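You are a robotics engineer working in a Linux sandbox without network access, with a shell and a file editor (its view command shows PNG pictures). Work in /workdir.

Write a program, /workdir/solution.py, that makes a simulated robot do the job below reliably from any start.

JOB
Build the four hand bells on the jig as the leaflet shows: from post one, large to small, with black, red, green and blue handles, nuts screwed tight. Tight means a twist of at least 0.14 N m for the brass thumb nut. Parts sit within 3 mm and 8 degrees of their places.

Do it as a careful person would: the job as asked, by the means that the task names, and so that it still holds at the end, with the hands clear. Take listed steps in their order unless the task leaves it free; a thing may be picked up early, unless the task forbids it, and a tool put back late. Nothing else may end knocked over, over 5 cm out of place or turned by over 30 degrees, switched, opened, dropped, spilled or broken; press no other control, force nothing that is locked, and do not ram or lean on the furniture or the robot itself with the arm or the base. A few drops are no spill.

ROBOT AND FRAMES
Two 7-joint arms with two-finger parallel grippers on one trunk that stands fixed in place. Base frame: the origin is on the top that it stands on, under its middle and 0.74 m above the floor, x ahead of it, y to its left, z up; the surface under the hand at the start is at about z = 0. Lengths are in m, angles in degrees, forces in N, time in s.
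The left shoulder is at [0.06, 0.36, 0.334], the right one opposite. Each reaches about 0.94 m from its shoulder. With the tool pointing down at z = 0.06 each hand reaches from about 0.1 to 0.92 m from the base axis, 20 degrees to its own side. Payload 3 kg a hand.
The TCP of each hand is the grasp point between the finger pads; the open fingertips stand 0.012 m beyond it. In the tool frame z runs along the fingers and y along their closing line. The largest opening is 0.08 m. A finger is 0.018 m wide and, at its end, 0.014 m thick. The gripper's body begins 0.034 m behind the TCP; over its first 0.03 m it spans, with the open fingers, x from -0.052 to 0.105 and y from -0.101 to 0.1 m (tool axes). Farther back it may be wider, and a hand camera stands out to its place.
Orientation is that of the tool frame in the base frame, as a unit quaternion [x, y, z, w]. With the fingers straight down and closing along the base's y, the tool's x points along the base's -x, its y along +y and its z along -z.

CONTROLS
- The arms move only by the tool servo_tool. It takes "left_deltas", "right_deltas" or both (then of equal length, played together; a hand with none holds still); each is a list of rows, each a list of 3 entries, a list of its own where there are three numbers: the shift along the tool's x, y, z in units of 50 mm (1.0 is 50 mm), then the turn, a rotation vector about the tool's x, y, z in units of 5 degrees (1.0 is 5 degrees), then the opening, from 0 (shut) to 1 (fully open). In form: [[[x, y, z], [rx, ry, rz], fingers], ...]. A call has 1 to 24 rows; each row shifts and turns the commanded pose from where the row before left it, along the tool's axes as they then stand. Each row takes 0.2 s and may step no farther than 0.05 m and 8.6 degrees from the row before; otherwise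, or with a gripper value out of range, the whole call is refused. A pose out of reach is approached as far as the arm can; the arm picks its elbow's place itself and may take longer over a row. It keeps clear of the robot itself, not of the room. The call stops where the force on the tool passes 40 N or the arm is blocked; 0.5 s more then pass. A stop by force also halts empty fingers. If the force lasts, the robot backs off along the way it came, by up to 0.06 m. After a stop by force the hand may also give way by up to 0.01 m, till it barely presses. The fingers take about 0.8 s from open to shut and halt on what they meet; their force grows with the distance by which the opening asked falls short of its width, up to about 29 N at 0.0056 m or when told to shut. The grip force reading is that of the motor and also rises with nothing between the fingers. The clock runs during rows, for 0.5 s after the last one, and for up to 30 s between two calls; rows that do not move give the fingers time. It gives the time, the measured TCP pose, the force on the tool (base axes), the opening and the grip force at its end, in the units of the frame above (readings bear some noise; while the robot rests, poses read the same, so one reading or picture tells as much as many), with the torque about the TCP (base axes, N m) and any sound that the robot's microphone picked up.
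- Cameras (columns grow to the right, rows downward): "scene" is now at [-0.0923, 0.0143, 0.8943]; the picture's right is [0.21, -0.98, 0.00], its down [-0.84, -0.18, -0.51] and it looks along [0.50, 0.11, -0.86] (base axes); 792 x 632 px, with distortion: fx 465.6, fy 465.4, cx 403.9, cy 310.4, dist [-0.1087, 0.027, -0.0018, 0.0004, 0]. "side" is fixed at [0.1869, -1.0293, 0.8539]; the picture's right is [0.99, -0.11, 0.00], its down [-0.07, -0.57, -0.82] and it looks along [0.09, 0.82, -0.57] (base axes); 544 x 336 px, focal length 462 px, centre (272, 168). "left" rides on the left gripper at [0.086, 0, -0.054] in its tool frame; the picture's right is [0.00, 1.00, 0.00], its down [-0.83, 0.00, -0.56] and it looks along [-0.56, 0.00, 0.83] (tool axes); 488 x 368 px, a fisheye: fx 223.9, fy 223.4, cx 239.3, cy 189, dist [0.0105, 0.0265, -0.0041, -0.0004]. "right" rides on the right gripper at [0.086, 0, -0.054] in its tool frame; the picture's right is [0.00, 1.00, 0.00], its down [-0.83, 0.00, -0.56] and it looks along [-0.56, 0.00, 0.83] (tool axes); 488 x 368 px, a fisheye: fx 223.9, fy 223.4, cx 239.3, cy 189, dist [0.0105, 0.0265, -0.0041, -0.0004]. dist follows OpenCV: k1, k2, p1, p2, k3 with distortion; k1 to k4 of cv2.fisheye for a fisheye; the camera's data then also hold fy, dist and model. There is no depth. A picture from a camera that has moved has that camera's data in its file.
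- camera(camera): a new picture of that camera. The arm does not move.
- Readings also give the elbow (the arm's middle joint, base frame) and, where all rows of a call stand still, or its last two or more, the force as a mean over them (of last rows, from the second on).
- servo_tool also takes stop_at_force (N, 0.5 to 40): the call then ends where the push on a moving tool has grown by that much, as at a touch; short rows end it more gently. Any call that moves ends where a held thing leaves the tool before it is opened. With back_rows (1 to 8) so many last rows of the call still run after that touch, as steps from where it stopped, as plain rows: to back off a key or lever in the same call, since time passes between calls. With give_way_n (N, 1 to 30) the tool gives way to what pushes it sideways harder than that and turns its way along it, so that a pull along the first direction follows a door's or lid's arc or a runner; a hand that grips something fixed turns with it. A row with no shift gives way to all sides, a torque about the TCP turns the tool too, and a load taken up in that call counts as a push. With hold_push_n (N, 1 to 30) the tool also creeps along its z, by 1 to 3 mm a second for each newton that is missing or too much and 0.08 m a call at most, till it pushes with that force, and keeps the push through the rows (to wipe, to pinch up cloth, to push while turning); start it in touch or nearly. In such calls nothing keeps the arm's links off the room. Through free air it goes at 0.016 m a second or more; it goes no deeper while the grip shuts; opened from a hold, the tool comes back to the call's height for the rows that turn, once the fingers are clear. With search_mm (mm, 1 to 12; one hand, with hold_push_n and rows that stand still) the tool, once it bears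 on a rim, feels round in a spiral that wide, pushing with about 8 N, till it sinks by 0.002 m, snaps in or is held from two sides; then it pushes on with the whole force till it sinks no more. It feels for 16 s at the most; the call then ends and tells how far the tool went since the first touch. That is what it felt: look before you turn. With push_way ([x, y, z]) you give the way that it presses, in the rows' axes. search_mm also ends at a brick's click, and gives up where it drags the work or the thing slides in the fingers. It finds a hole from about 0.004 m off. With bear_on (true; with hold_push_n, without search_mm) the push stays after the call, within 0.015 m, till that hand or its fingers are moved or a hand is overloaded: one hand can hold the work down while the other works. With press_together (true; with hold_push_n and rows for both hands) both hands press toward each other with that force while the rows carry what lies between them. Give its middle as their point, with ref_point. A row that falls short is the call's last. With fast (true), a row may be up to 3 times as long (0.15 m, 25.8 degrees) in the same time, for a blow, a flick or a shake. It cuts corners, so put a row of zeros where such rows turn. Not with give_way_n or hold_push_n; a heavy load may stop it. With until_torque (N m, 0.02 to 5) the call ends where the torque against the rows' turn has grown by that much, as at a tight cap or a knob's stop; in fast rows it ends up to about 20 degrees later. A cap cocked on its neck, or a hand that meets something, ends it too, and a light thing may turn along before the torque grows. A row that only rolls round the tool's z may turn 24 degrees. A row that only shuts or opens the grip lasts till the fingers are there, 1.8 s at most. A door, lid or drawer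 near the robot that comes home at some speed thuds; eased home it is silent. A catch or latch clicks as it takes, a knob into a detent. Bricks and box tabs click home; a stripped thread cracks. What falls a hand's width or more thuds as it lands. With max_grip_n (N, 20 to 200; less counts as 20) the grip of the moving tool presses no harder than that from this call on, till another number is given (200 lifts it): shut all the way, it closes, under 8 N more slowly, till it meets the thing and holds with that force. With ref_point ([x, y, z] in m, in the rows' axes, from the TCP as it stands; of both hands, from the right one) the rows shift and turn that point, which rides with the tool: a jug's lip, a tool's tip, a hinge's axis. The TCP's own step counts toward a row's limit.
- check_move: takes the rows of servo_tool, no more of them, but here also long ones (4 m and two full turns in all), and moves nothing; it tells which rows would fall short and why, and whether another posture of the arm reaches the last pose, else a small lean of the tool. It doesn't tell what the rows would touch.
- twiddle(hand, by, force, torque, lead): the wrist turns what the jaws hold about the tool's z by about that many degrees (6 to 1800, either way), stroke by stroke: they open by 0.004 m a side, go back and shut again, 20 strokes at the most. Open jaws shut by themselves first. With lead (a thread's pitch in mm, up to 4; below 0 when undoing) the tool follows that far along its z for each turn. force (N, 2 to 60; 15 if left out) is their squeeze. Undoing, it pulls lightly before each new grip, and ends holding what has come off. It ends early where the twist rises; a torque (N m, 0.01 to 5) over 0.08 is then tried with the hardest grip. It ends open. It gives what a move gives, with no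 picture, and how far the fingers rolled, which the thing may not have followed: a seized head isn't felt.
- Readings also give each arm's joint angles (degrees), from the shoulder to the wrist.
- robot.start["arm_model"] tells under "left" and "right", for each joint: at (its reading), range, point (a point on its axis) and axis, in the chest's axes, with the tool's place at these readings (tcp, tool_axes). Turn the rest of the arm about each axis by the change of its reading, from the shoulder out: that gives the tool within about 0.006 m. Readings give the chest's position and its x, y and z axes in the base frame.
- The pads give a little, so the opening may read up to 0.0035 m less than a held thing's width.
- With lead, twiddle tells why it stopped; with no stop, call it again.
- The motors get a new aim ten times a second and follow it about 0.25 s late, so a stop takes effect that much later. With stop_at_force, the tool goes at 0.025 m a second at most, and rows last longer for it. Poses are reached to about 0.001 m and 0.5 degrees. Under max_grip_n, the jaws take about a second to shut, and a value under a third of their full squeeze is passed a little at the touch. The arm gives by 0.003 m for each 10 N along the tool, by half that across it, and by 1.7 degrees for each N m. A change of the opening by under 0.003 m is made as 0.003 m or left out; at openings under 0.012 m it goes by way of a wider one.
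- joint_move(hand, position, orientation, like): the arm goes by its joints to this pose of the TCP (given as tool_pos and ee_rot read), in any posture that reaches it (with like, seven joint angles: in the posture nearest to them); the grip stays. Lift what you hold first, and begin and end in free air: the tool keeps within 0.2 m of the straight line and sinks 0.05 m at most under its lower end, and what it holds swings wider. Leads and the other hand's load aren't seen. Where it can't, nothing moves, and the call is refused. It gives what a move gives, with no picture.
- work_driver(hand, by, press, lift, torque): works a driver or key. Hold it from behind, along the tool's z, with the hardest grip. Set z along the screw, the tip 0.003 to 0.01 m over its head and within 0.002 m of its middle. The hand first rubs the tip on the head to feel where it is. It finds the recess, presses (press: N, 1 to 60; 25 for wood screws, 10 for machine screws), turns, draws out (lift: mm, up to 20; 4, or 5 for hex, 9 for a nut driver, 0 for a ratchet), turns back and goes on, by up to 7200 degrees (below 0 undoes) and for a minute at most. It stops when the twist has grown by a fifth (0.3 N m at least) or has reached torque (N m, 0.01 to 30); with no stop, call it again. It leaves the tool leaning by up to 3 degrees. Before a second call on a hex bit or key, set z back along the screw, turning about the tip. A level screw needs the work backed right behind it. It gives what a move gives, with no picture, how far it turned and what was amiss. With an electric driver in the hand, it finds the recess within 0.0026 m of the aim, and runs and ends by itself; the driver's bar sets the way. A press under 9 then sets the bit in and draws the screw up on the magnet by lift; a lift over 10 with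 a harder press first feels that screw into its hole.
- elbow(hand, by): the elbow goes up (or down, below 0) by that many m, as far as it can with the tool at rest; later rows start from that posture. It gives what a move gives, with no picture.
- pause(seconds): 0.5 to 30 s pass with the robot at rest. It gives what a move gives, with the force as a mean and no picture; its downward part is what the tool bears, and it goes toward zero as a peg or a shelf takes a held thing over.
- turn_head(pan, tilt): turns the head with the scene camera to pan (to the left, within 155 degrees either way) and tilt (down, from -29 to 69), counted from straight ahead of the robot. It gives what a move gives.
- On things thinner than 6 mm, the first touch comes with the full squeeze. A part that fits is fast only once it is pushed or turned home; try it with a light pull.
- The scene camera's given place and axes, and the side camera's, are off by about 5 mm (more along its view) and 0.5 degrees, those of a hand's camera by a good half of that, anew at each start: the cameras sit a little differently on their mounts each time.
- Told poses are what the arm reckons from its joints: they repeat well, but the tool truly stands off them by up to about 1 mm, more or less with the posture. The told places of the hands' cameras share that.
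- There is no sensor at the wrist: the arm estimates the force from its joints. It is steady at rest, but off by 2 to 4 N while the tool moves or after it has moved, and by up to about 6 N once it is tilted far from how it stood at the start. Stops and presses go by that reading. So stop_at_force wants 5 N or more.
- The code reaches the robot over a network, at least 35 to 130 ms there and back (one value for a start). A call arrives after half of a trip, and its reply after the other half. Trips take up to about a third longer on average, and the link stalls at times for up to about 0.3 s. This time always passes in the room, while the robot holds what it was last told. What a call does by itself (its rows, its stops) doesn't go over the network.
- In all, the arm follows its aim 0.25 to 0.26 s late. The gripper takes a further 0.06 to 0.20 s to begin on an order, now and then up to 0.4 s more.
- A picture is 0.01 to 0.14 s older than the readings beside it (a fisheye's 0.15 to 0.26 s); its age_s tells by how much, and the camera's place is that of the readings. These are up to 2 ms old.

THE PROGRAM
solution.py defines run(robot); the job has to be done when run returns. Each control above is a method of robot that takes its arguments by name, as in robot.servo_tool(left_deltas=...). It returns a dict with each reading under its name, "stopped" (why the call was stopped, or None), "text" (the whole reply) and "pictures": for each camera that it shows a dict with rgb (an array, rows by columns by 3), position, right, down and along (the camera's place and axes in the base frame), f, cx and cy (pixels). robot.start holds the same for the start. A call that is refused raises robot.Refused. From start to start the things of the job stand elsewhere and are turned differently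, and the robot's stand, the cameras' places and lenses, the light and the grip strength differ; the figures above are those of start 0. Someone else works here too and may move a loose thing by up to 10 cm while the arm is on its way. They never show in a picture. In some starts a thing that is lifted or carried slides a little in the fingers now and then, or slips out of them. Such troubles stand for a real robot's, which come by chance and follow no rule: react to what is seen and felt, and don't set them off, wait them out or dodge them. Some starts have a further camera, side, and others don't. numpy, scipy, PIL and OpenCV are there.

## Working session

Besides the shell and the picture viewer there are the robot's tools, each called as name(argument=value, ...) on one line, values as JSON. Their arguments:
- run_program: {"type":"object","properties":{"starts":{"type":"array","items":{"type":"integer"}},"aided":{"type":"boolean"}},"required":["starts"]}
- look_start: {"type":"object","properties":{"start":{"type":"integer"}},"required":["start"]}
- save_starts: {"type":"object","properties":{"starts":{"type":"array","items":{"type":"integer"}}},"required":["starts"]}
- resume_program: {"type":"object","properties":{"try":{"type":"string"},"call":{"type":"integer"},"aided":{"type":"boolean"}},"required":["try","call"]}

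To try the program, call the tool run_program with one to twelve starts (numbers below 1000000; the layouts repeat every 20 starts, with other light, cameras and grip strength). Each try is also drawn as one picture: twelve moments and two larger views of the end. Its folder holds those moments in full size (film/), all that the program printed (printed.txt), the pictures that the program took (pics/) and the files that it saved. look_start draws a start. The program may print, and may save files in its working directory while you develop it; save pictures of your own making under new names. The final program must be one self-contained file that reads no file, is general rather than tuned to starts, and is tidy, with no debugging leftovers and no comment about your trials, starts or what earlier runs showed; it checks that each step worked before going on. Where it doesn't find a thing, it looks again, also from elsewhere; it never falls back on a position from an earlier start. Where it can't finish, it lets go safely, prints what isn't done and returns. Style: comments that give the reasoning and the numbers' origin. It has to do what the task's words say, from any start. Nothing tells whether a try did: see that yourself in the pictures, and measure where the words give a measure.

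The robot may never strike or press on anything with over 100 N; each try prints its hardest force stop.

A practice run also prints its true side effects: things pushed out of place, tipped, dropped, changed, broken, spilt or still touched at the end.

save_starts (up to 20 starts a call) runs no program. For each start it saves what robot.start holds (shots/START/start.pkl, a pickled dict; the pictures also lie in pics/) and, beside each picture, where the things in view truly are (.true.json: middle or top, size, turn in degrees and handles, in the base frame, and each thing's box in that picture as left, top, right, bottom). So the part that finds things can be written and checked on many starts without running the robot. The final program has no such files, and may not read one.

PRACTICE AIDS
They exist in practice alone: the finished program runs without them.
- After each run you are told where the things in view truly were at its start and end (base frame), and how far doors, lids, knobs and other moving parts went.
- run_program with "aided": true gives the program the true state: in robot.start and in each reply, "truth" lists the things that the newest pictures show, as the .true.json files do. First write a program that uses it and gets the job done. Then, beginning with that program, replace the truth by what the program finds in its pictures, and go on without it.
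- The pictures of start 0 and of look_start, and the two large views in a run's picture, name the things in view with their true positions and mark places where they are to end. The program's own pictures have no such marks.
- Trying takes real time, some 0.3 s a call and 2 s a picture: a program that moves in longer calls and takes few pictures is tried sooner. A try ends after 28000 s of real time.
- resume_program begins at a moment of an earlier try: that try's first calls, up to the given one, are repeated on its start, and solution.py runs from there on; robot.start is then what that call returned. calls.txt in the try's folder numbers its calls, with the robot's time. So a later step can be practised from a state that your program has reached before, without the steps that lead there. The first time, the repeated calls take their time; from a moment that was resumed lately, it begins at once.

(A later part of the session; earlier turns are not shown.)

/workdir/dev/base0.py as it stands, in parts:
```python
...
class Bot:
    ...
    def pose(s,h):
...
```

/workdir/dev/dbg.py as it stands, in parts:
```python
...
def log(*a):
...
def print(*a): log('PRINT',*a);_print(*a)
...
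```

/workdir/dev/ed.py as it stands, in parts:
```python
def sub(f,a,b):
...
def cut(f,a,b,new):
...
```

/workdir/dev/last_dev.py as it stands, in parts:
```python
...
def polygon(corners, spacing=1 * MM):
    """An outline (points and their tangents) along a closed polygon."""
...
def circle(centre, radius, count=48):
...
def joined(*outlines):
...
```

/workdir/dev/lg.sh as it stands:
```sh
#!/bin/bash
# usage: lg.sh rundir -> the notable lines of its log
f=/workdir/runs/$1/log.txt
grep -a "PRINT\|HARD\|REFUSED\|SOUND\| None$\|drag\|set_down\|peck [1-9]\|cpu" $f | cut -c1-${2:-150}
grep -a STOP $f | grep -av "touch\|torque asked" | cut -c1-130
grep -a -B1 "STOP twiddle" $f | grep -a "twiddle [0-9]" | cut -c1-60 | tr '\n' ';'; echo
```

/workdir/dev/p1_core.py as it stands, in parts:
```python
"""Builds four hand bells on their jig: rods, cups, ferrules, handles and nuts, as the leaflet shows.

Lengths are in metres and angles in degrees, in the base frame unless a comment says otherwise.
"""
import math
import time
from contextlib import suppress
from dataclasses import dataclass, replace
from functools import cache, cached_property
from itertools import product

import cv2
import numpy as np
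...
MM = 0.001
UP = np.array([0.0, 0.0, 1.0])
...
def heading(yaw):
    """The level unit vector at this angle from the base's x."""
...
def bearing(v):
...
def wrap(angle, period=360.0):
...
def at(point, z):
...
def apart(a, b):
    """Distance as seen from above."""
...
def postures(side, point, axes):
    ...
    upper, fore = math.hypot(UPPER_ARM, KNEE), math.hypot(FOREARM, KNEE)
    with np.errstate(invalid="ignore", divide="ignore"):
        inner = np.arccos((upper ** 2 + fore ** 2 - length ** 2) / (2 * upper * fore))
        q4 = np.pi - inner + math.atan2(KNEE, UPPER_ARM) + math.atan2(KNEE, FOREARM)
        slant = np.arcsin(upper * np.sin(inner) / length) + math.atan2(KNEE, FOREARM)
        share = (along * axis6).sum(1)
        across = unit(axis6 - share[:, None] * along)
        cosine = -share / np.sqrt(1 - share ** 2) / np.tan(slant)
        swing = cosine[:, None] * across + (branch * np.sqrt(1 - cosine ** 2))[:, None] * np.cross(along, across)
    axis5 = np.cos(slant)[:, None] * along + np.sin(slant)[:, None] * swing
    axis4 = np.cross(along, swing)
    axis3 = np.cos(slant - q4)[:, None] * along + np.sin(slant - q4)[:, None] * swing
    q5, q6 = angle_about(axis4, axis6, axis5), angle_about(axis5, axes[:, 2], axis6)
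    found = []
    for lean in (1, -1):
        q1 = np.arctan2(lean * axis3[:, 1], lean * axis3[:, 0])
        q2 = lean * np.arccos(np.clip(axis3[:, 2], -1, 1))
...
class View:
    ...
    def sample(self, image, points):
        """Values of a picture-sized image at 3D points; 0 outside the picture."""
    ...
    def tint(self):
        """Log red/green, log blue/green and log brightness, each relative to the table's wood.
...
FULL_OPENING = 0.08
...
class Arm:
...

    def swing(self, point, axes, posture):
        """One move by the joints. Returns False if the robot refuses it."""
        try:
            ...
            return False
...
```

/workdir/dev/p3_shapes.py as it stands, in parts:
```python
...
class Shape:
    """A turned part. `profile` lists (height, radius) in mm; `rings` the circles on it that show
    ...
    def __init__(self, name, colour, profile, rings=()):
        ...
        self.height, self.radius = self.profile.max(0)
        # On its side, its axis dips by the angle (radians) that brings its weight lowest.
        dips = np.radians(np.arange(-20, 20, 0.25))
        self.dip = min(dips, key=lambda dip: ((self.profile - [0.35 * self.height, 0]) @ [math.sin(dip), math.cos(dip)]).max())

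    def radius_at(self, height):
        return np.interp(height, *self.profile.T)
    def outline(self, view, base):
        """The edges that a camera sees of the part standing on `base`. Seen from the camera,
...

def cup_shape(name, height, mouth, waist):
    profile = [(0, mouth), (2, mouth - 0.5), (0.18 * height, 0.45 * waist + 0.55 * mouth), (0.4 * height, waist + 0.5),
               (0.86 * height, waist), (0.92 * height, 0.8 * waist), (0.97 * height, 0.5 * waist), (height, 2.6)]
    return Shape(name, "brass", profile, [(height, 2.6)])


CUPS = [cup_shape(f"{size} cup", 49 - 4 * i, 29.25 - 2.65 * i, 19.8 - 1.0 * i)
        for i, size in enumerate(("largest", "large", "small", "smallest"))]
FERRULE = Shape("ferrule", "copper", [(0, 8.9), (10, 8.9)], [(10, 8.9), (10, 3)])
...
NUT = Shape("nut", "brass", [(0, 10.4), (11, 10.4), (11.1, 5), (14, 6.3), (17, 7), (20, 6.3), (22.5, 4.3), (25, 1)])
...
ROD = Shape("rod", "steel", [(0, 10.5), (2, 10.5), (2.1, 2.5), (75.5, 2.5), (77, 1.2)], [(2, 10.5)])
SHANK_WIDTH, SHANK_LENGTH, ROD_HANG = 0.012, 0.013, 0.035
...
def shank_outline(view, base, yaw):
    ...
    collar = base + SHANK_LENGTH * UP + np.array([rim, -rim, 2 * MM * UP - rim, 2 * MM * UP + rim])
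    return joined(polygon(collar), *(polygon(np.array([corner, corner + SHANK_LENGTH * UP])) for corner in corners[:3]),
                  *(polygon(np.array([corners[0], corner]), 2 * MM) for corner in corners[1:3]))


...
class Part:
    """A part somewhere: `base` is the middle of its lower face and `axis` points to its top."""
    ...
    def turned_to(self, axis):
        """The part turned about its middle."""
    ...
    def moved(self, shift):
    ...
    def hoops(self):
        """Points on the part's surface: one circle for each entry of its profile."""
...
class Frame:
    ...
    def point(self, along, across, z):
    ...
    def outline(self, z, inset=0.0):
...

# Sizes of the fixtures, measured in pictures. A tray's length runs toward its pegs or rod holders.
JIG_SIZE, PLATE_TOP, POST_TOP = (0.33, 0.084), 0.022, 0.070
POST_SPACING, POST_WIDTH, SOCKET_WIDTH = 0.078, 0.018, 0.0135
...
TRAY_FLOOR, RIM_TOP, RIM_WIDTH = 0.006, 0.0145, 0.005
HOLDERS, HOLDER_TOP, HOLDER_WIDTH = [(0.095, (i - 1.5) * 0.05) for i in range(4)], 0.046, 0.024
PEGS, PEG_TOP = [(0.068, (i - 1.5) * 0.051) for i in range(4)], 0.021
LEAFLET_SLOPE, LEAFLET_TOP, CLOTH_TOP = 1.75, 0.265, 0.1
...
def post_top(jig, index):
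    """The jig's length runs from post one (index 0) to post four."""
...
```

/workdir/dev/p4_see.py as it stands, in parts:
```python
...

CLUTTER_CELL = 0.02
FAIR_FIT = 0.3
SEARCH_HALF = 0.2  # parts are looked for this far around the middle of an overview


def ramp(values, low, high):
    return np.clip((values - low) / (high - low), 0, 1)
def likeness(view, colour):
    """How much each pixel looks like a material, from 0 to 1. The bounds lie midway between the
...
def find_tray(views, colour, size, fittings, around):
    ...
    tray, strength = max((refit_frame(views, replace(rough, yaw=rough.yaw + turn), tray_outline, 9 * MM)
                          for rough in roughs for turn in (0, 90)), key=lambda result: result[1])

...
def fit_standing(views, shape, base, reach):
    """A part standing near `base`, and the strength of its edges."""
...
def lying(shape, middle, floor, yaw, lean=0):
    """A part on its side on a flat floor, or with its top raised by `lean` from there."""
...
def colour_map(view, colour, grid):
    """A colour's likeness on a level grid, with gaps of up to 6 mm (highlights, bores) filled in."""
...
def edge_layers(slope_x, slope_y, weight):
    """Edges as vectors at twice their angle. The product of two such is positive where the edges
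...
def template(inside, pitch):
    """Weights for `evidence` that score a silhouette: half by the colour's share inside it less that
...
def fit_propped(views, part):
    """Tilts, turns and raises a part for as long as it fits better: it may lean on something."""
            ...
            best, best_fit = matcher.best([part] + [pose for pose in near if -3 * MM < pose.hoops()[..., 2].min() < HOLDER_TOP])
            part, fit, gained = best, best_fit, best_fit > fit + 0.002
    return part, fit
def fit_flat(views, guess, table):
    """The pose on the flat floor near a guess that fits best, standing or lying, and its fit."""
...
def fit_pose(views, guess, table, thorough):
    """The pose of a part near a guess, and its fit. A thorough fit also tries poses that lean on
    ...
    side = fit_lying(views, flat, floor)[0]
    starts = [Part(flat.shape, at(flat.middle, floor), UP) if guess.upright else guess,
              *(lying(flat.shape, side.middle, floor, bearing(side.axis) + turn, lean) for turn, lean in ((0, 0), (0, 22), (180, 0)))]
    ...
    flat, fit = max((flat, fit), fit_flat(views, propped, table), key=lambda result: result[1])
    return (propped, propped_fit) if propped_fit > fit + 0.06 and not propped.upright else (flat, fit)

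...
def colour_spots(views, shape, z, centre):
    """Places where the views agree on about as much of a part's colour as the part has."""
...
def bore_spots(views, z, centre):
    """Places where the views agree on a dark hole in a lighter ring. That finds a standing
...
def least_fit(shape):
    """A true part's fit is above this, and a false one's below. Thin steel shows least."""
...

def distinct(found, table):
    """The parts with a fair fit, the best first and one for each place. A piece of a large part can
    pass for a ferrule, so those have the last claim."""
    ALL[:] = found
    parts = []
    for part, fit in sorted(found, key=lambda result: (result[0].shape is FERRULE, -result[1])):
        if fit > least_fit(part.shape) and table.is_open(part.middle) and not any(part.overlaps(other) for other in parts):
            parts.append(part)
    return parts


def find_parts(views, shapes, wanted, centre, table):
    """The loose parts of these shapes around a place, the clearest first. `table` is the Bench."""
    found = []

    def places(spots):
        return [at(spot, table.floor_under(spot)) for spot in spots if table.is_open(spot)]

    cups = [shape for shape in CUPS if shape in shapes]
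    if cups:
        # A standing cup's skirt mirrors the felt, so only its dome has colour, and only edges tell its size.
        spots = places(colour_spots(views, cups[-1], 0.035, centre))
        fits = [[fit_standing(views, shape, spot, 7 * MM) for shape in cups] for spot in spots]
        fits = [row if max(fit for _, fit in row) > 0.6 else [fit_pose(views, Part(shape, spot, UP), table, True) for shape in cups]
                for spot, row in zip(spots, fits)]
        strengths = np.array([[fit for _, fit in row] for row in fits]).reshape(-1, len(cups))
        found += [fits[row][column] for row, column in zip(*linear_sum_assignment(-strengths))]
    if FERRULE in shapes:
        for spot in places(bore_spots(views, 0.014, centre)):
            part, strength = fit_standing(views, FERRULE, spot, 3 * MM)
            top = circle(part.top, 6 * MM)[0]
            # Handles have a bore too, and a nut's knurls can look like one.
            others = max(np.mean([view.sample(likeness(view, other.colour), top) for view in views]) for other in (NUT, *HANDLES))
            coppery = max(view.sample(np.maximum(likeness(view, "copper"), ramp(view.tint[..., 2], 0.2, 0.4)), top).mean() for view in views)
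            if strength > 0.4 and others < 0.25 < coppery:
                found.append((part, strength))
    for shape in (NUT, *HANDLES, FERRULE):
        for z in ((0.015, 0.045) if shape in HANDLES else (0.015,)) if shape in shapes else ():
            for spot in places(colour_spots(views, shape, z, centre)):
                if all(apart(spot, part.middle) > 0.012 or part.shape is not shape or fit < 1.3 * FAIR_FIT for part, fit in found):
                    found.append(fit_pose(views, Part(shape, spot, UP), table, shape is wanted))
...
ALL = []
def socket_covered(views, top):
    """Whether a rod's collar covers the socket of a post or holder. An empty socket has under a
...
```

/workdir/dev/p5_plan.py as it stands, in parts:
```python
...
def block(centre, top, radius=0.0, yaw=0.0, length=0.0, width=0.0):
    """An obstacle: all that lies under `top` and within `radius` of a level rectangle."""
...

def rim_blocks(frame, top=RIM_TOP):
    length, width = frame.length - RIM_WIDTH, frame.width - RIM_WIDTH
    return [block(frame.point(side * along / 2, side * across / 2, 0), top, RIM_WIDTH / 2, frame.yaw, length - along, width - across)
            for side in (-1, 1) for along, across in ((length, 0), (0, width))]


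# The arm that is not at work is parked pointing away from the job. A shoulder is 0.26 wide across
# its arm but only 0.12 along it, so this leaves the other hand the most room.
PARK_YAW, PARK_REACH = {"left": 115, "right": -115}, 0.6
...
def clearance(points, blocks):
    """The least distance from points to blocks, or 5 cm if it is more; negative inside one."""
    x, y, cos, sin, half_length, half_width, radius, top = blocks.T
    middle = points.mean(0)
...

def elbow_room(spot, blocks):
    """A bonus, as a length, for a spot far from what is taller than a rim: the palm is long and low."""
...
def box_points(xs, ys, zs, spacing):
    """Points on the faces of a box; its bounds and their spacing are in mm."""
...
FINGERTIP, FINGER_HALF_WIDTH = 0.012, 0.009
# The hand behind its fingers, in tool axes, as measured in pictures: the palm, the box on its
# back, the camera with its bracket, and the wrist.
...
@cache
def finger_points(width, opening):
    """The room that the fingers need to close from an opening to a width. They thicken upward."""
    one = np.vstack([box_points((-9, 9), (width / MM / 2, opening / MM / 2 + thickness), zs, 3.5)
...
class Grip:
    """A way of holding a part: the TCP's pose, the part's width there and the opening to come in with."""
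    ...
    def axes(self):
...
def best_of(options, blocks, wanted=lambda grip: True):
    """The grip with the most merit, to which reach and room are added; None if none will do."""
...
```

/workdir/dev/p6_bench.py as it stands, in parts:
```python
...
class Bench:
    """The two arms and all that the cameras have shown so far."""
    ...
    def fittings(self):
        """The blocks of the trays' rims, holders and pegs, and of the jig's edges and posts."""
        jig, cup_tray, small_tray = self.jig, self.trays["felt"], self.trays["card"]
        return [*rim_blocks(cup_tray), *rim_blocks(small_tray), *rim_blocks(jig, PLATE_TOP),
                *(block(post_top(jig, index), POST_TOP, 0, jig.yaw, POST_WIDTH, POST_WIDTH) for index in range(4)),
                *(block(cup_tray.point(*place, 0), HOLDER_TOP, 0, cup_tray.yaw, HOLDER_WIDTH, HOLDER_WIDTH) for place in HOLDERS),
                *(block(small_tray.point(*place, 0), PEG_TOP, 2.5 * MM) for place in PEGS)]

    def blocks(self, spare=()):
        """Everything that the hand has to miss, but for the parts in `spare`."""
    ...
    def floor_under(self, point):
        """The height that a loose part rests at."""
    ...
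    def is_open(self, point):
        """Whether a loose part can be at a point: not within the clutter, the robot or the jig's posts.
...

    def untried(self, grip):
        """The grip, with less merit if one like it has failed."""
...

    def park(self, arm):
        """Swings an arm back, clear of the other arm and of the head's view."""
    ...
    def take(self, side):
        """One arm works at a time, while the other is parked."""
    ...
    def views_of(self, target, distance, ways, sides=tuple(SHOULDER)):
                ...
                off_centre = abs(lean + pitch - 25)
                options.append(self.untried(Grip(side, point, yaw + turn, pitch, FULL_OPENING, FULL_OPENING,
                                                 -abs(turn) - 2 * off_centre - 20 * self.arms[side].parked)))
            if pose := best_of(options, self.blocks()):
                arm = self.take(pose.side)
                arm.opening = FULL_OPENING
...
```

```bash
cd /workdir/dev; sed -i 's/drag\\|set_down/nudge\\|make_room/' lg.sh; for s in 33 34 21 22; do echo == $s; ./lg.sh 034_start$s 125; grep -a "twiddle [0-9]" ../runs/034_start$s/log.txt | awk '{printf "%s:%d ",$4,$5}'; echo; done; ls ../runs/034_start33 ../runs/034_start33/film
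```

```text
== 33
c458 p70 peck 1.4000 0 0 (1.0,0.5,0.2) 0.0183
c715 p105 peck 1.4000 0 0 (-0.6,1.4,0.1) 0.0199
c807 p115 PRINT the right arm cannot reach [0.214 0.141 0.177]; trying again
c817 p116 peck 1.4000 0 0 (-0.6,1.9,0.1) 0.0199
c972 p137 REFUSED joint_move (235.6,-334.0,270.0) it found no way there; nothing moved
c977 p137 REFUSED joint_move (235.6,-334.0,270.0) it found no way there; nothing moved
c981 p138 chosen nut@(237.0,-331.6,16.4)ax76/90 None
c981 p138 nudge nut@(237.0,-331.6,16.4)ax76/90 (28.3,28.3,0.0) pushes <l (221.2,-338.3,30.8) y45 p45 o0 m-118>
c982 p138 REFUSED joint_move (208.2,-333.1,270.0) it found no way there; nothing moved
c986 p138 nudged (27.9,28.2,0.9) [-0.3, -2.1, 4.0]
c1090 p149 PRINT All four bells are built and their nuts are tight.
c1090 p149 cpu 220.3971
c734 p107 twiddle 90 1800.0000 (276.4,193.3,149.0) [-0.21, 0;c838 p118 twiddle 90 1800.0000 (233.3,127.5,148.3) [-0.19, 0;c949 p134 twiddle 90 1800.0000 (192.1,63.4,146.3) [-0.07, 0.;c1081 p149 twiddle 90 1800.0000 (149.5,-2.8,148.9) [-0.07, 0;
90:900 90:1800 90:2201 90:900 90:1800 90:2161 90:900 90:1800 90:2129 90:900 90:1800 90:2124 
== 34
c399 p64 PRINT the fingers closed to 0.0 mm on the ferrule; trying again
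c464 p73 peck 1.4000 0 0 (2.2,0.5,-6.9) 0.0178
c625 p98 peck 1.4000 0 0 (-1.0,0.9,-0.1) 0.0195
c907 p131 SOUND ['heard: thud']
c907 p131 PRINT the right arm was stopped: stopped (right hand): the held thing left the tool; the commanded pose is now the 
c954 p137 PRINT All four bells are built and their nuts are tight.
c954 p137 cpu 184.7548
c907 p131 STOP joint_move stopped (right hand): the held thing left the tool; the commanded pose
c641 p100 twiddle 90 1800.0000 (210.1,67.8,149.6) [-0.06, 0.;c682 p106 twiddle 90 1800.0000 (214.8,145.7,149.2) [0.11, -0;c877 p127 twiddle 90 1800.0000 (219.7,223.8,148.8) [0.02, 0.;c945 p137 twiddle 20 1800.0000 (223.7,302.3,150.0) [-0.17, -;
90:900 90:1800 90:2203 90:900 90:1800 90:2187 90:900 90:1800 90:2191 20:900 20:1800 20:2199 
== 21
c378 p59 PRINT the right arm was stopped: stopped in row 3 (right hand): the held thing left the tool; the commanded pose is 
c533 p80 peck 1.4000 0 0 (1.1,0.2,-8.5) 0.0213
c968 p138 peck 1.4000 0 0 (1.7,0.4,-5.5) 0.0201
c989 p140 PRINT All four bells are built and their nuts are tight.
c989 p140 cpu 172.1011
c378 p59 STOP servo_tool stopped in row 3 (right hand): the held thing left the tool; the comma
c682 p102 twiddle 90 1800.0000 (294.8,307.3,150.0) [0.03, -0;c814 p118 twiddle 90 1800.0000 (294.5,229.4,150.4) [0.14, -0;c897 p129 twiddle 90 1800.0000 (295.3,151.0,148.9) [0.08, -0;c980 p140 twiddle 90 1800.0000 (295.4,73.5,148.9) [0.13, 0.0;
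90:900 90:1800 90:2187 90:900 90:1800 90:2197 90:900 90:1800 90:2171 90:900 90:1800 90:2129 
== 22
c353 p55 peck 1.4000 0 0 (1.0,0.4,-8.2) 0.0176
c557 p85 peck 1.4000 0 0 (1.8,0.2,-8.1) 0.0204
c643 p95 peck 1.4000 0 0 (1.3,-0.6,-4.7) 0.0196
c691 p101 peck 1.4000 0 0 (1.1,0.6,0.1) 0.0196
c791 p112 peck 1.4000 0 0 (1.8,0.2,-6.0) 0.0196
c891 p123 peck 1.4000 0 0 (1.3,-0.3,-6.1) 0.0204
c912 p125 PRINT All four bells are built and their nuts are tight.
c912 p125 cpu 216.4744
c655 p97 twiddle 90 1800.0000 (295.0,307.4,149.8) [0.09, -0.;c720 p103 twiddle 90 1800.0000 (294.4,230.4,147.9) [0.14, 0.;c803 p114 twiddle 90 1800.0000 (294.9,151.7,148.3) [-0.08, 0;c903 p125 twiddle 90 1800.0000 (294.9,73.9,147.5) [0.26, 0.0;
90:900 90:1800 90:2207 90:900 90:1800 90:2145 90:900 90:1800 90:2166 90:900 90:1800 90:2135 
../runs/034_start33:
calls.txt
film
film.png
log.txt
pics
printed.txt
solution.py
truth.jsonl

../runs/034_start33/film:
00_0s.png
01_44s.png
02_120s.png
03_192s.png
04_297s.png
05_458s.png
06_703s.png
07_866s.png
08_1078s.png
09_1429s.png
10_2037s.png
11_2372s.png
```

```bash
cd /workdir/dev; python - <<'E'
import re,glob,collections,sys
res=collections.defaultdict(list)
for f in sorted(glob.glob('/workdir/runs/03[234]_*/log.txt')):
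    cur=None;pk=[];pose=None
    for l in open(f):
        if m:=re.match(r'c\d+ p\d+ gap (.*?)@',l): cur=m[1].split()[-1];pk=[]
        if m:=re.match(r'c\d+ p\d+ pose <(.) .* y(-?\d+) p(-?\d+)',l): pose=m[1]+'p'+m[3]
        if m:=re.match(r'c\d+ p\d+ peck (\S+) (\S+) (\S+)',l): pk.append((float(m[1]),float(m[2]),float(m[3])))
        if ' down ' in l: res[cur].append((len(pk),pk[-1],pose,f.split('/')[3][-7:]))
for k,v in res.items():
    print(k,len(v),[x for x in v if x[0]>1])
E
grep -a -B6 -A6 "cannot reach" ../runs/034_start33/log.txt | cut -c1-170;  grep -a -B4 -A6 "closed to 0.0" ../runs/034_start34/log.txt | cut -c1-170
```

```text
rod 28 [(2, (1.4, 0.0, 0.0), 'lp0', 'start13')]
cup 28 []
ferrule 28 [(2, (1.4, 0.0, 0.0), 'rp0', '_start7'), (2, (1.4, 0.0, 0.0), 'rp15', 'start22'), (7, (0.6, -1.3, 0.0), 'rp30', 'start33'), (2, (1.4, 0.0, 0.0), 'rp15', 'start34')]
handle 28 [(2, (1.4, 0.0, 0.0), 'rp0', 'start14'), (2, (1.4, 0.0, 0.0), 'rp30', 'start21'), (2, (1.4, 0.0, 0.0), 'rp30', 'start22')]
nut 28 [(3, (-1.4, 0.0, 0.0), 'rp15', 'start13'), (2, (1.4, 0.0, 0.0), 'rp0', 'start14'), (2, (1.4, 0.0, 0.0), 'rp0', '_start7'), (2, (1.4, 0.0, 0.0), 'rp15', 'start21'), (2, (1.4, 0.0, 0.0), 'rp15', 'start22'), (7, (0.6, -1.3, 0.0), 'rp15', 'start22'), (2, (1.4, 0.0, 0.0), 'rp15', 'start22'), (2, (1.4, 0.0, 0.0), 'rp0', 'start22'), (4, (0.6, 1.3, 0.0), 'rp-15', 'start33'), (4, (0.6, 1.3, 0.0), 'rp-15', 'start33'), (3, (-1.4, 0.0, 0.0), 'rp0', 'start34')]
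c797 p114 sighted 0 nut@(286.0,-177.5,6.0) nut@(370.9,-256.4,16.4)ax66/90 nut@(237.1,-332.0,16.4)ax74/90
c797 p114 chosen nut@(286.0,-177.5,6.0) <r (286.0,-177.5,21.4) y225 p-15 o12 m107>
c800 p114 hover <r (286.0,-177.5,21.4) y225 p-15 o12 m107>
c801 p115 recognise nut@(286.0,-177.5,6.0) nut@(284.9,-177.5,6.0) 0.5824 0.8357
c806 p115 gap nut@(284.9,-177.5,6.0) 0.0199 <r (284.9,-177.5,21.4) y225 p-15 o12 m107>
c807 p115 pose <r (233.2,129.8,156.8) y150 p-15 o12 m120>
c807 p115 PRINT the right arm cannot reach [0.214 0.141 0.177]; trying again
c807 p115 pose <r (233.4,129.9,156.8) y120 p-15 o12 m118>
c811 p116 aim 1 (233.5,129.6,147.0) (2.5,-0.7,0.0) 0.4785
c814 p116 STOP servo_tool stopped in row 7 (right hand): touch l
c814 p116 peck 0 0 0 (0.4,0.5,-0.0) 0.0199
c817 p116 STOP servo_tool stopped in row 7 (right hand): touch l
c817 p116 peck 1.4000 0 0 (-0.6,1.9,0.1) 0.0199
c389 p63 chosen ferrule@(303.3,-129.4,6.0) <r (303.3,-129.4,21.4) y0 p15 o12 m111>
c392 p63 hover <r (303.3,-129.4,21.4) y0 p15 o12 m111>
c393 p64 recognise ferrule@(303.3,-129.4,6.0) ferrule@(303.5,-129.3,6.0) 0.7082 0.9982
c398 p64 gap ferrule@(303.5,-129.3,6.0) 0.0000 <r (303.5,-129.3,21.4) y0 p15 o12 m111>
c399 p64 PRINT the fingers closed to 0.0 mm on the ferrule; trying again
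c407 p66 tray 0.6095
c407 p66 stock (324.5,-122.5,0.0) -0.2000 nut@(259.0,-44.0,6.0) nut@(259.0,-96.5,6.0) green handle@(394.0,-201.0,6.0) red handle@(204.0,-29.5,0.0) nut@(243.7,-158.0,16.4)
c407 p66 sighted 0 ferrule@(397.4,-116.8,6.0) ferrule@(319.3,-171.5,6.0)
c407 p66 chosen ferrule@(397.4,-116.8,6.0) <r (395.3,-118.9,19.5) y225 p0 o8 m43>
c411 p66 hover <r (395.3,-118.9,19.5) y225 p0 o8 m43>
c412 p67 recognise ferrule@(397.4,-116.8,6.0) ferrule@(396.8,-116.2,6.0) 0.6945 0.8815
```

View /workdir/runs/034_start33/film/11_2372s.png

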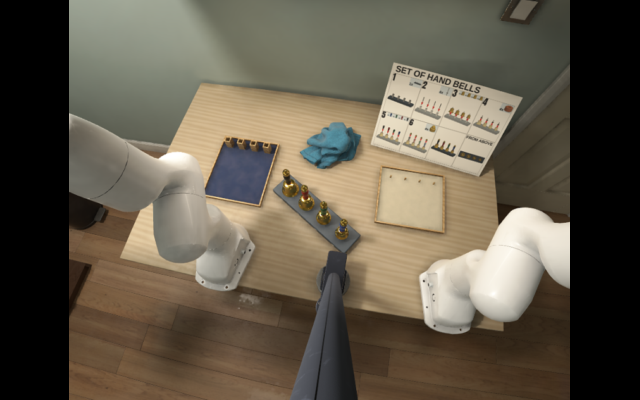

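```bash
cd /workdir/dev; for f in p?_*.py; do awk -v f=$f 'length>124{print f":"NR": "length}' $f; done | awk -F: '{c[$1]++} END{for(k in c) print k,c[k]}'; python -m pyflakes --version; python -m black --version; python -m ruff --version; grep -n "log(" p?_*.py | grep -v "np.log\|math.log" | wc -l; for f in p?_*.py; do awk -v f=${f:0:2} 'length>124{print f":"NR": "$0}' $f; done
```

```text
p5_plan.py 5
p4_see.py 14
p1_core.py 1
p3_shapes.py 2
p7_job.py 17
p6_bench.py 2
23
p1:239:         count = max(1, math.ceil(np.linalg.norm(point - self.point) / step), math.ceil(np.degrees(np.linalg.norm(turn)) / 8))
p3:14:         self.dip = min(dips, key=lambda dip: ((self.profile - [0.35 * self.height, 0]) @ [math.sin(dip), math.cos(dip)]).max())
p3:44: HANDLES = [Shape(f"{colour} handle", colour, [(0, 8.7), (3, 8.7), (12, 6.8), (20, 7.5), (30, 9.6), (40, 10.3), (47, 10), (52, 9)], [(52, 3)])
p4:105:     covered = view.sample(view.clear - np.maximum(likeness(view, "wood"), likeness(view, "card") * (view.tint[..., 2] > 0.1)), grid) > 0.5
p4:111:     heights = np.minimum(LEAFLET_SLOPE * (np.cumsum(covered, 1) * pitch + CLUTTER_CELL / 2), np.where(covered[:, -1:], LEAFLET_TOP, CLOTH_TOP)) * covered
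p4:139:     part = Part(shape, middle - shape.height / 2 * UP, UP).turned_to(heading(yaw) + math.tan(math.radians(lean) - shape.dip) * UP)
p4:168:     return np.float32(np.dstack([colour_map(view, colour, grid) + (1 - clear) / 2, *edge_layers(along_x, along_y, sharpness)]))
p4:177:     return np.float32(np.dstack([inside / inside.sum() - band / band.sum(), *edge_layers(along_x, along_y, rim / rim.sum())]) / 2)
p4:194:         return np.mean([cv2.matchTemplate(layers, template(mask, self.pitch), cv2.TM_CCORR) for layers, mask in zip(self.layers, masks)], 0)
p4:223:             near = [pose for sign in (-1, 1) for pose in (part.moved(sign * step * 6 * MM * UP), *map(part.turned_to, part.axis + sign * tilts))]
p4:224:             best, best_fit = matcher.best([part] + [pose for pose in near if -3 * MM < pose.hoops()[..., 2].min() < HOLDER_TOP])
p4:253:               *(lying(flat.shape, side.middle, floor, bearing(side.axis) + turn, lean) for turn, lean in ((0, 0), (0, 22), (180, 0)))]
p4:317:         fits = [row if max(fit for _, fit in row) > 0.6 else [fit_pose(views, Part(shape, spot, UP), table, True) for shape in cups]
p4:326:             others = max(np.mean([view.sample(likeness(view, other.colour), top) for view in views]) for other in (NUT, *HANDLES))
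p4:327:             coppery = max(view.sample(np.maximum(likeness(view, "copper"), ramp(view.tint[..., 2], 0.2, 0.4)), top).mean() for view in views)
p4:333:                 if all(apart(spot, part.middle) > 0.012 or part.shape is not shape or fit < 1.3 * FAIR_FIT for part, fit in found):
p4:385:     outlines = [part.shape.outline(view, at(tip, part.base[2])) for part in parts if part.shape is not ROD or len(parts) == 1]
p5:20:     return [block(frame.point(side * along / 2, side * across / 2, 0), top, RIM_WIDTH / 2, frame.yaw, length - along, width - across)
p5:40:     near = (np.hypot(x - middle[0], y - middle[1]) < reach + half_length + half_width + radius) & (top > points[:, 2].min() - 0.05)
p5:43:     beside = np.hypot(np.maximum(abs(dx * cos + dy * sin) - half_length, 0), np.maximum(abs(dy * cos - dx * sin) - half_width, 0))
p5:76: HAND_BODY = np.vstack([box_points((-20, 20), (-103, 103), (-60, -34), 10), box_points((-30, 30), (-103, 103), (-100, -60), 20),
p5:80:                        *(circle(-z * UP, radius, 24)[0] for z, radius in ((0.1, 0.045), (0.14, 0.05), (0.2, 0.06), (0.29, 0.05)))])
p6:34:                 *(block(cup_tray.point(*place, 0), HOLDER_TOP, 0, cup_tray.yaw, HOLDER_WIDTH, HOLDER_WIDTH) for place in HOLDERS),
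p6:69:         alike = sum(apart(grip.point, old.point) < 0.012 and abs(wrap(grip.yaw - old.yaw, 180)) < 25 for old in self.failed_grips)
p7:75:         height = grip_height(shape) + off_mark * MM if rod else np.interp(skew, (0.2, 1), (grip_height(shape), shape.height / 2))
p7:107:                 options.append(self.untried(Grip(side, point + shift * MM * heading(yaw), yaw, pitch, width, width + play * MM, merit)))
p7:182:         yaws = grip.yaw + self.jig.yaw - self.trays["felt"].yaw + np.arange(0, 360, 90) if shape is ROD else range(0, 360, 15)
p7:184:         options = [self.untried(replace(grip, point=base - hand_axes(yaw, grip.pitch) @ held.base, yaw=yaw, opening=grip.width + 0.012,
p7:197:         shift, strength = fit_tip(view, bell, expected) if bell else fit_shift([(view, post_outline(self.jig, index))], 6 * MM)
p7:214:         depth, enough = (SHANK_LENGTH + 0.5 * MM, 8 * MM) if rod else (7.5 * MM, 3.5 * MM) if shape is NUT else (9 * MM, 7 * MM)
p7:221:             spot = entry + (pose.axes - axes) @ self.held.base + scale * (forward * heading(pose.yaw) + sideways * heading(pose.yaw + 90))
p7:259:         seen = recognise(view, Part(shape, at(self.axis_of(index), home_height(shape)), UP), 6 * MM if shape is ROD else 3 * MM)
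p7:267:         return any(self.confirm(shape, index, view) for view in self.views_of(target, 0.17, [(self.jig.yaw + turn, 25) for turn in (90, -90)]))
p7:274:         sides = [nearer_side(self.trays["felt"].centre)] if shape is FALLEN_ROD else SHOULDER  # only one arm reaches the holders
p7:283:                 back = max(0, floor + FLOOR_GAP + finger_drop(pitch) - centre[2]) / math.cos(math.radians(pitch)) + extra * MM
p7:292:                                               merit - abs(play - 12) - 3 * abs(shift) - 20 * self.arms[side].parked, rights))
p7:326:                 yield Grip(side, point, bearing(way) + turn, pitch, 0, 0, -8 * low / MM - abs(pitch) - 10 * (turn % 180 > 0))
p7:396:             merit = 300 - 3 * part.tilt if pitch in upright else -abs(wrap(bearing(part.axis) - bearing(spot - SHOULDER[grip.side])))
p7:431:                    for top, yaw in product(tops, yaws) if all(apart(top, other.base) > 0.01 for other in self.loose["felt"])]
p7:462:         options = [self.untried(Grip(side, nut.base + 0.011 * UP, yaw, 0, width, width + 0.012, -20 * self.arms[side].parked))
p7:489:             log("twiddle", sweep, self.turned[index], arm.reached, arm.reading("torque"), arm.reading("joint angles"), arm.reading("finger_gap"))
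python3.13: No module named pyflakes
python3.13: No module named black
python3.13: No module named ruff
```

```bash
cd /workdir/dev; mkdir -p old/v8; cp p?_*.py old/v8/; python - <<'E'
from ed import *
f='p1_core.py'
cut(f,'"""Builds four hand bells','import math','''"""Builds four hand bells on their jig: rods, cups, ferrules, handles and nuts, as the leaflet shows.

The head's camera finds the jig and the two trays; the hands' cameras find the parts, by laying the
outlines of their known shapes on the pictures. Each part is looked at again just before it is
taken, felt onto its post or rod, and seen in its place before the next one is fetched. Parts that
lie on their side or have fallen are stood up first. Poses of a hand are chosen by merit: points for
reach, for room and for handiness, of which only the differences count.

Lengths are in metres and angles in degrees, in the base frame unless a comment says otherwise.
The sizes of parts, fixtures and hands were measured in the cameras' pictures.
"""
''')
sub(f,'''        swing = cosine[:, None] * across + (branch * np.sqrt(1 - cosine ** 2))[:, None] * np.cross(along, across)
''','''        sine = branch * np.sqrt(1 - cosine ** 2)
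    swing = cosine[:, None] * across + sine[:, None] * np.cross(along, across)
''')
sub(f,'''        count = max(1, math.ceil(np.linalg.norm(point - self.point) / step), math.ceil(np.degrees(np.linalg.norm(turn)) / 8))
''','''        count = math.ceil(max(1, np.linalg.norm(point - self.point) / step, np.degrees(np.linalg.norm(turn)) / 8))
''')
sub(f,'''    def swing(self, point, axes, posture):''','''    def swing(self, point, axes, posture):''')

f='p3_shapes.py'
sub(f,'''        # On its side, its axis dips by the angle (radians) that brings its weight lowest.
        dips = np.radians(np.arange(-20, 20, 0.25))
        self.dip = min(dips, key=lambda dip: ((self.profile - [0.35 * self.height, 0]) @ [math.sin(dip), math.cos(dip)]).max())
''','''        # On its side, its axis dips by the angle (radians) that brings its weight lowest.
        from_weight = self.profile - [0.35 * self.height, 0]
        self.dip = min(np.radians(np.arange(-20, 20, 0.25)),
                       key=lambda dip: (from_weight @ [math.sin(dip), math.cos(dip)]).max())
''')
cut(f,'def cup_shape(','CUPS = ','''def cup_shape(name, height, mouth, waist):
    """A cup from its height and its radii at the mouth and at the waist, in mm."""
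    skirt = [(0, mouth), (2, mouth - 0.5), (0.18 * height, 0.45 * waist + 0.55 * mouth), (0.4 * height, waist + 0.5)]
    dome = [(0.86 * height, waist), (0.92 * height, 0.8 * waist), (0.97 * height, 0.5 * waist), (height, 2.6)]
    return Shape(name, "brass", skirt + dome, [(height, 2.6)])


''')
cut(f,'HANDLES = [','NUT = ','''HANDLE_PROFILE = [(0, 8.7), (3, 8.7), (12, 6.8), (20, 7.5), (30, 9.6), (40, 10.3), (47, 10), (52, 9)]
HANDLES = [Shape(f"{colour} handle", colour, HANDLE_PROFILE, [(52, 3)]) for colour in ("black", "red", "green", "blue")]
''')
sub(f,'''    return joined(polygon(collar), *(polygon(np.array([corner, corner + SHANK_LENGTH * UP])) for corner in corners[:3]),
                  *(polygon(np.array([corners[0], corner]), 2 * MM) for corner in corners[1:3]))
''','''    uprights = (polygon(np.array([corner, corner + SHANK_LENGTH * UP])) for corner in corners[:3])
    ends = (polygon(np.array([corners[0], corner]), 2 * MM) for corner in corners[1:3])
    return joined(polygon(collar), *uprights, *ends)
''')
sub(f,'# Sizes of the fixtures, measured in pictures. A','# The fixtures. A')

f='p4_see.py'
sub(f,'''CLUTTER_CELL = 0.02
FAIR_FIT = 0.3
''','''CLUTTER_CELL = 0.02
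FAIR_FIT = 0.3  # a true part scores 0.45 to 0.65 in Matcher, and a chance likeness about half of that
''')
sub(f,'''    covered = view.sample(view.clear - np.maximum(likeness(view, "wood"), likeness(view, "card") * (view.tint[..., 2] > 0.1)), grid) > 0.5
''','''    bare = np.maximum(likeness(view, "wood"), likeness(view, "card") * (view.tint[..., 2] > 0.1))
    covered = view.sample(view.clear - bare, grid) > 0.5
''')
sub(f,'''    heights = np.minimum(LEAFLET_SLOPE * (np.cumsum(covered, 1) * pitch + CLUTTER_CELL / 2), np.where(covered[:, -1:], LEAFLET_TOP, CLOTH_TOP)) * covered
''','''    rise = LEAFLET_SLOPE * (np.cumsum(covered, 1) * pitch + CLUTTER_CELL / 2)
    heights = np.minimum(rise, np.where(covered[:, -1:], LEAFLET_TOP, CLOTH_TOP)) * covered
''')
sub(f,'''    part = Part(shape, middle - shape.height / 2 * UP, UP).turned_to(heading(yaw) + math.tan(math.radians(lean) - shape.dip) * UP)
''','''    axis = heading(yaw) + math.tan(math.radians(lean) - shape.dip) * UP
    part = Part(shape, middle - shape.height / 2 * UP, UP).turned_to(axis)
''')
sub(f,'''    return np.float32(np.dstack([colour_map(view, colour, grid) + (1 - clear) / 2, *edge_layers(along_x, along_y, sharpness)]))
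''','''    coloured = colour_map(view, colour, grid) + (1 - clear) / 2
    return np.float32(np.dstack([coloured, *edge_layers(along_x, along_y, sharpness)]))
''')
sub(f,'''    return np.float32(np.dstack([inside / inside.sum() - band / band.sum(), *edge_layers(along_x, along_y, rim / rim.sum())]) / 2)
''','''    coloured = inside / inside.sum() - band / band.sum()
    return np.float32(np.dstack([coloured, *edge_layers(along_x, along_y, rim / rim.sum())]) / 2)
''')
sub(f,'''        return np.mean([cv2.matchTemplate(layers, template(mask, self.pitch), cv2.TM_CCORR) for layers, mask in zip(self.layers, masks)], 0)
''','''        return np.mean([cv2.matchTemplate(layers, template(mask, self.pitch), cv2.TM_CCORR)
                        for layers, mask in zip(self.layers, masks)], 0)
''')
cut(f,'            near = [pose for sign in (-1, 1)','            part, fit, gained = best','''            near = [part.turned_to(part.axis + tilt) for tilt in (*tilts, *-tilts)]
            near += [part.moved(sign * step * 6 * MM * UP) for sign in (-1, 1)]
            # Its lowest point is somewhere between the table and the highest thing that it can lie on.
            near = [pose for pose in near if -3 * MM < pose.hoops()[..., 2].min() < HOLDER_TOP]
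            best, best_fit = matcher.best([part, *near])
''')
cut(f,'    starts = [Part(flat.shape','    return (propped, propped_fit)','''    starts = [Part(flat.shape, at(flat.middle, floor), UP) if guess.upright else guess]
    starts += [lying(flat.shape, side.middle, floor, bearing(side.axis) + turn, lean)
               for turn, lean in ((0, 0), (0, 22), (180, 0))]
    propped, propped_fit = max((fit_propped(views, start) for start in starts), key=score_of)
    flat, fit = max((flat, fit), fit_flat(views, propped, table), key=score_of)
''')
cut(f,'def distinct(','def socket_covered','''def distinct(found, table):
    """The parts with a fair fit, the best first and one for each place. A piece of a large part can
    pass for a ferrule, so those have the last claim."""
    parts = []
    for part, fit in sorted(found, key=lambda result: (result[0].shape is FERRULE, -result[1])):
        if fit > least_fit(part.shape) and table.is_open(part.middle) and not any(map(part.overlaps, parts)):
            parts.append(part)
    return parts


def fit_cups(views, cups, spots, table):
    """Shares these cups out among places so that they fit best; returns each with its fit. A standing
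    cup's skirt mirrors the felt, so only its dome has colour, and only edges tell its size."""
    fits = []
    for spot in spots:
        row = [fit_standing(views, shape, spot, 7 * MM) for shape in cups]
        if max(map(score_of, row)) <= 0.6:
            row = [fit_pose(views, Part(shape, spot, UP), table, True) for shape in cups]
        fits.append(row)
    strengths = np.array([[fit for _, fit in row] for row in fits]).reshape(-1, len(cups))
    return [fits[row][column] for row, column in zip(*linear_sum_assignment(-strengths))]


def fit_ferrules(views, spots):
    """Yields the standing ferrules at these bores, each with its fit. Handles have a bore too, and a
    nut's knurls can look like one, so the top has to be coppery or glaring."""
    for spot in spots:
        part, strength = fit_standing(views, FERRULE, spot, 3 * MM)
        top = circle(part.top, 6 * MM)[0]
        others = max(np.mean([view.sample(likeness(view, other.colour), top) for view in views])
                     for other in (NUT, *HANDLES))
        coppery = max(view.sample(np.maximum(likeness(view, "copper"), ramp(view.tint[..., 2], 0.2, 0.4)), top).mean()
                      for view in views)
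        if strength > 0.4 and others < 0.25 < coppery:
            yield part, strength


def find_parts(views, shapes, wanted, centre, table):
    """The loose parts of these shapes around a place, the clearest first. `table` is the Bench."""
    found = []

    def places(spots):
        return [at(spot, table.floor_under(spot)) for spot in spots if table.is_open(spot)]

    def settled(shape, spot):
        return any(part.shape is shape and apart(spot, part.middle) <= 0.012 and fit >= 1.3 * FAIR_FIT
                   for part, fit in found)

    if cups := [shape for shape in CUPS if shape in shapes]:
        found += fit_cups(views, cups, places(colour_spots(views, cups[-1], 0.035, centre)), table)
    if FERRULE in shapes:
        found += fit_ferrules(views, places(bore_spots(views, 0.014, centre)))
    # The views agree on a part at its own height: a handle may be standing or lying.
    for shape, z in [(NUT, 0.015), *product(HANDLES, (0.015, 0.045)), (FERRULE, 0.015)]:
        if shape in shapes:
            for spot in places(colour_spots(views, shape, z, centre)):
                if not settled(shape, spot):
                    found.append(fit_pose(views, Part(shape, spot, UP), table, shape is wanted))
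    return distinct(found, table)


''')
sub(f,'''    outlines = [part.shape.outline(view, at(tip, part.base[2])) for part in parts if part.shape is not ROD or len(parts) == 1]
''','''    outlines = [part.shape.outline(view, at(tip, part.base[2])) for part in parts[1:] or parts]
''')
s=open(f).read(); s=s.replace('key=lambda result: result[1]','key=score_of'); open(f,'w').write(s)
sub(f,'''def ramp(values''','''score_of = itemgetter(1)  # of a pair (thing, score)


def ramp(values''')
sub(f,'middle of an overview\n\n\nscore_of','middle of an overview\n\nscore_of')
sub('p1_core.py','from itertools import product\n','from itertools import product\nfrom operator import itemgetter\n')

f='p5_plan.py'
cut(f,'def rim_blocks(','# The arm that is not','''def rim_blocks(frame, top=RIM_TOP):
    length, width = frame.length - RIM_WIDTH, frame.width - RIM_WIDTH
    return [block(frame.point(side * along / 2, side * across / 2, 0), top, RIM_WIDTH / 2,
                  frame.yaw, length - along, width - across)
            for side in (-1, 1) for along, across in ((length, 0), (0, width))]


''')
cut(f,'    x, y, cos, sin, half_length, half_width, radius, top = blocks.T','def elbow_room','''    x, y, _, _, half_length, half_width, radius, top = blocks.T
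    middle = points.mean(0)
    reach = np.linalg.norm(points - middle, axis=1).max() + 0.05 + half_length + half_width + radius
    near = (np.hypot(x - middle[0], y - middle[1]) < reach) & (top > points[:, 2].min() - 0.05)
    x, y, cos, sin, half_length, half_width, radius, top = blocks[near].T
    dx, dy = points[:, :1] - x, points[:, 1:2] - y
    along, across = abs(dx * cos + dy * sin) - half_length, abs(dy * cos - dx * sin) - half_width
    beside = np.hypot(np.maximum(along, 0), np.maximum(across, 0)) - radius
    return np.maximum(beside, points[:, 2:] - top).min(initial=0.05)


''')
cut(f,'# The hand behind its fingers','@cache\ndef finger_points','''# The hand behind its fingers, in tool axes.
HAND_BODY = np.vstack([
    box_points((-20, 20), (-103, 103), (-60, -34), 10),  # the palm
    box_points((-30, 30), (-103, 103), (-100, -60), 20),
    box_points((-52, -26), (-16, 16), (-80, -38), 10),  # the box on its back
    box_points((20, 70), (-16, 16), (-80, -57), 10),  # the camera and its bracket
    box_points((80, 92), (-16, 16), (-80, -45), 10),
    box_points((92, 105), (-16, 16), (-80, -60), 10),
    box_points((44, 88), (-30, 30), (-160, -120), 20),  # the wrist
    *(circle(-z * UP, radius, 24)[0] for z, radius in ((0.1, 0.045), (0.14, 0.05), (0.2, 0.06), (0.29, 0.05)))])


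''')

f='p6_bench.py'
sub(f,'''        jig, cup_tray, small_tray = self.jig, self.trays["felt"], self.trays["card"]
        return [*rim_blocks(cup_tray), *rim_blocks(small_tray), *rim_blocks(jig, PLATE_TOP),
                *(block(post_top(jig, index), POST_TOP, 0, jig.yaw, POST_WIDTH, POST_WIDTH) for index in range(4)),
                *(block(cup_tray.point(*place, 0), HOLDER_TOP, 0, cup_tray.yaw, HOLDER_WIDTH, HOLDER_WIDTH) for place in HOLDERS),
                *(block(small_tray.point(*place, 0), PEG_TOP, 2.5 * MM) for place in PEGS)]
''','''        jig, felt, card = self.jig, self.trays["felt"], self.trays["card"]
        posts = [block(post_top(jig, index), POST_TOP, 0, jig.yaw, POST_WIDTH, POST_WIDTH) for index in range(4)]
        holders = [block(felt.point(*place, 0), HOLDER_TOP, 0, felt.yaw, HOLDER_WIDTH, HOLDER_WIDTH)
                   for place in HOLDERS]
        pegs = [block(card.point(*place, 0), PEG_TOP, 2.5 * MM) for place in PEGS]
        return [*rim_blocks(felt), *rim_blocks(card), *rim_blocks(jig, PLATE_TOP), *posts, *holders, *pegs]
''')
cut(f,'    def untried(self, grip):','    def park(','''    def rated(self, grip):
        """The grip, with less merit if its arm has to be fetched first, or if one like it has failed."""
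        alike = sum(apart(grip.point, old.point) < 0.012 and abs(wrap(grip.yaw - old.yaw, 180)) < 25
                    for old in self.failed_grips)
        return replace(grip, merit=grip.merit - 20 * self.arms[grip.side].parked - 60 * alike)

''')
cut(f,'                options.append(self.untried(Grip(side, point, yaw + turn','                arm = self.take(pose.side)','''                merit = -abs(turn) - 2 * off_centre
                options.append(Grip(side, point, yaw + turn, pitch, FULL_OPENING, FULL_OPENING, merit))
            if pose := best_of(map(self.rated, options), self.blocks()):
''')
sub(f,'''    def untried''' if 0 else '''    def park(self, arm):''','''    def park(self, arm):''')
E
for f in p[1-6]_*.py; do awk -v f=${f:0:2} 'length>120{print f":"NR": "$0}' $f; done; grep -n "untried\|\.parked" p7_job.py | cut -c1-60
```

```text
p4:62:     for turns, pitch, reach in ((np.arange(-4, 4.1, 1), 1.5 * MM, reach), (np.arange(-0.6, 0.61, 0.2), 0.5 * MM, 1.5 * MM)):
p6:43:             blocks += [piece for part in parts if all(part is not other for other in spare) for piece in part_blocks(part)]
p6:130:             trays = {colour: find_frame(view, colour, size, TRAY_FLOOR, middle, 0.6) for colour, (size, _) in TRAYS.items()}
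106:                merit = play - 4 * abs(shift) - 0.4 * ab
107:                options.append(self.untried(Grip(side, p
184:        options = [self.untried(replace(grip, point=base
291:                options += [self.untried(Grip(side, poin
292:                                              merit - ab
343:            start = best_of(map(self.untried, poses(part
429:        options = [self.untried(replace(self.grip, point
462:        options = [self.untried(Grip(side, nut.base + 0.
```

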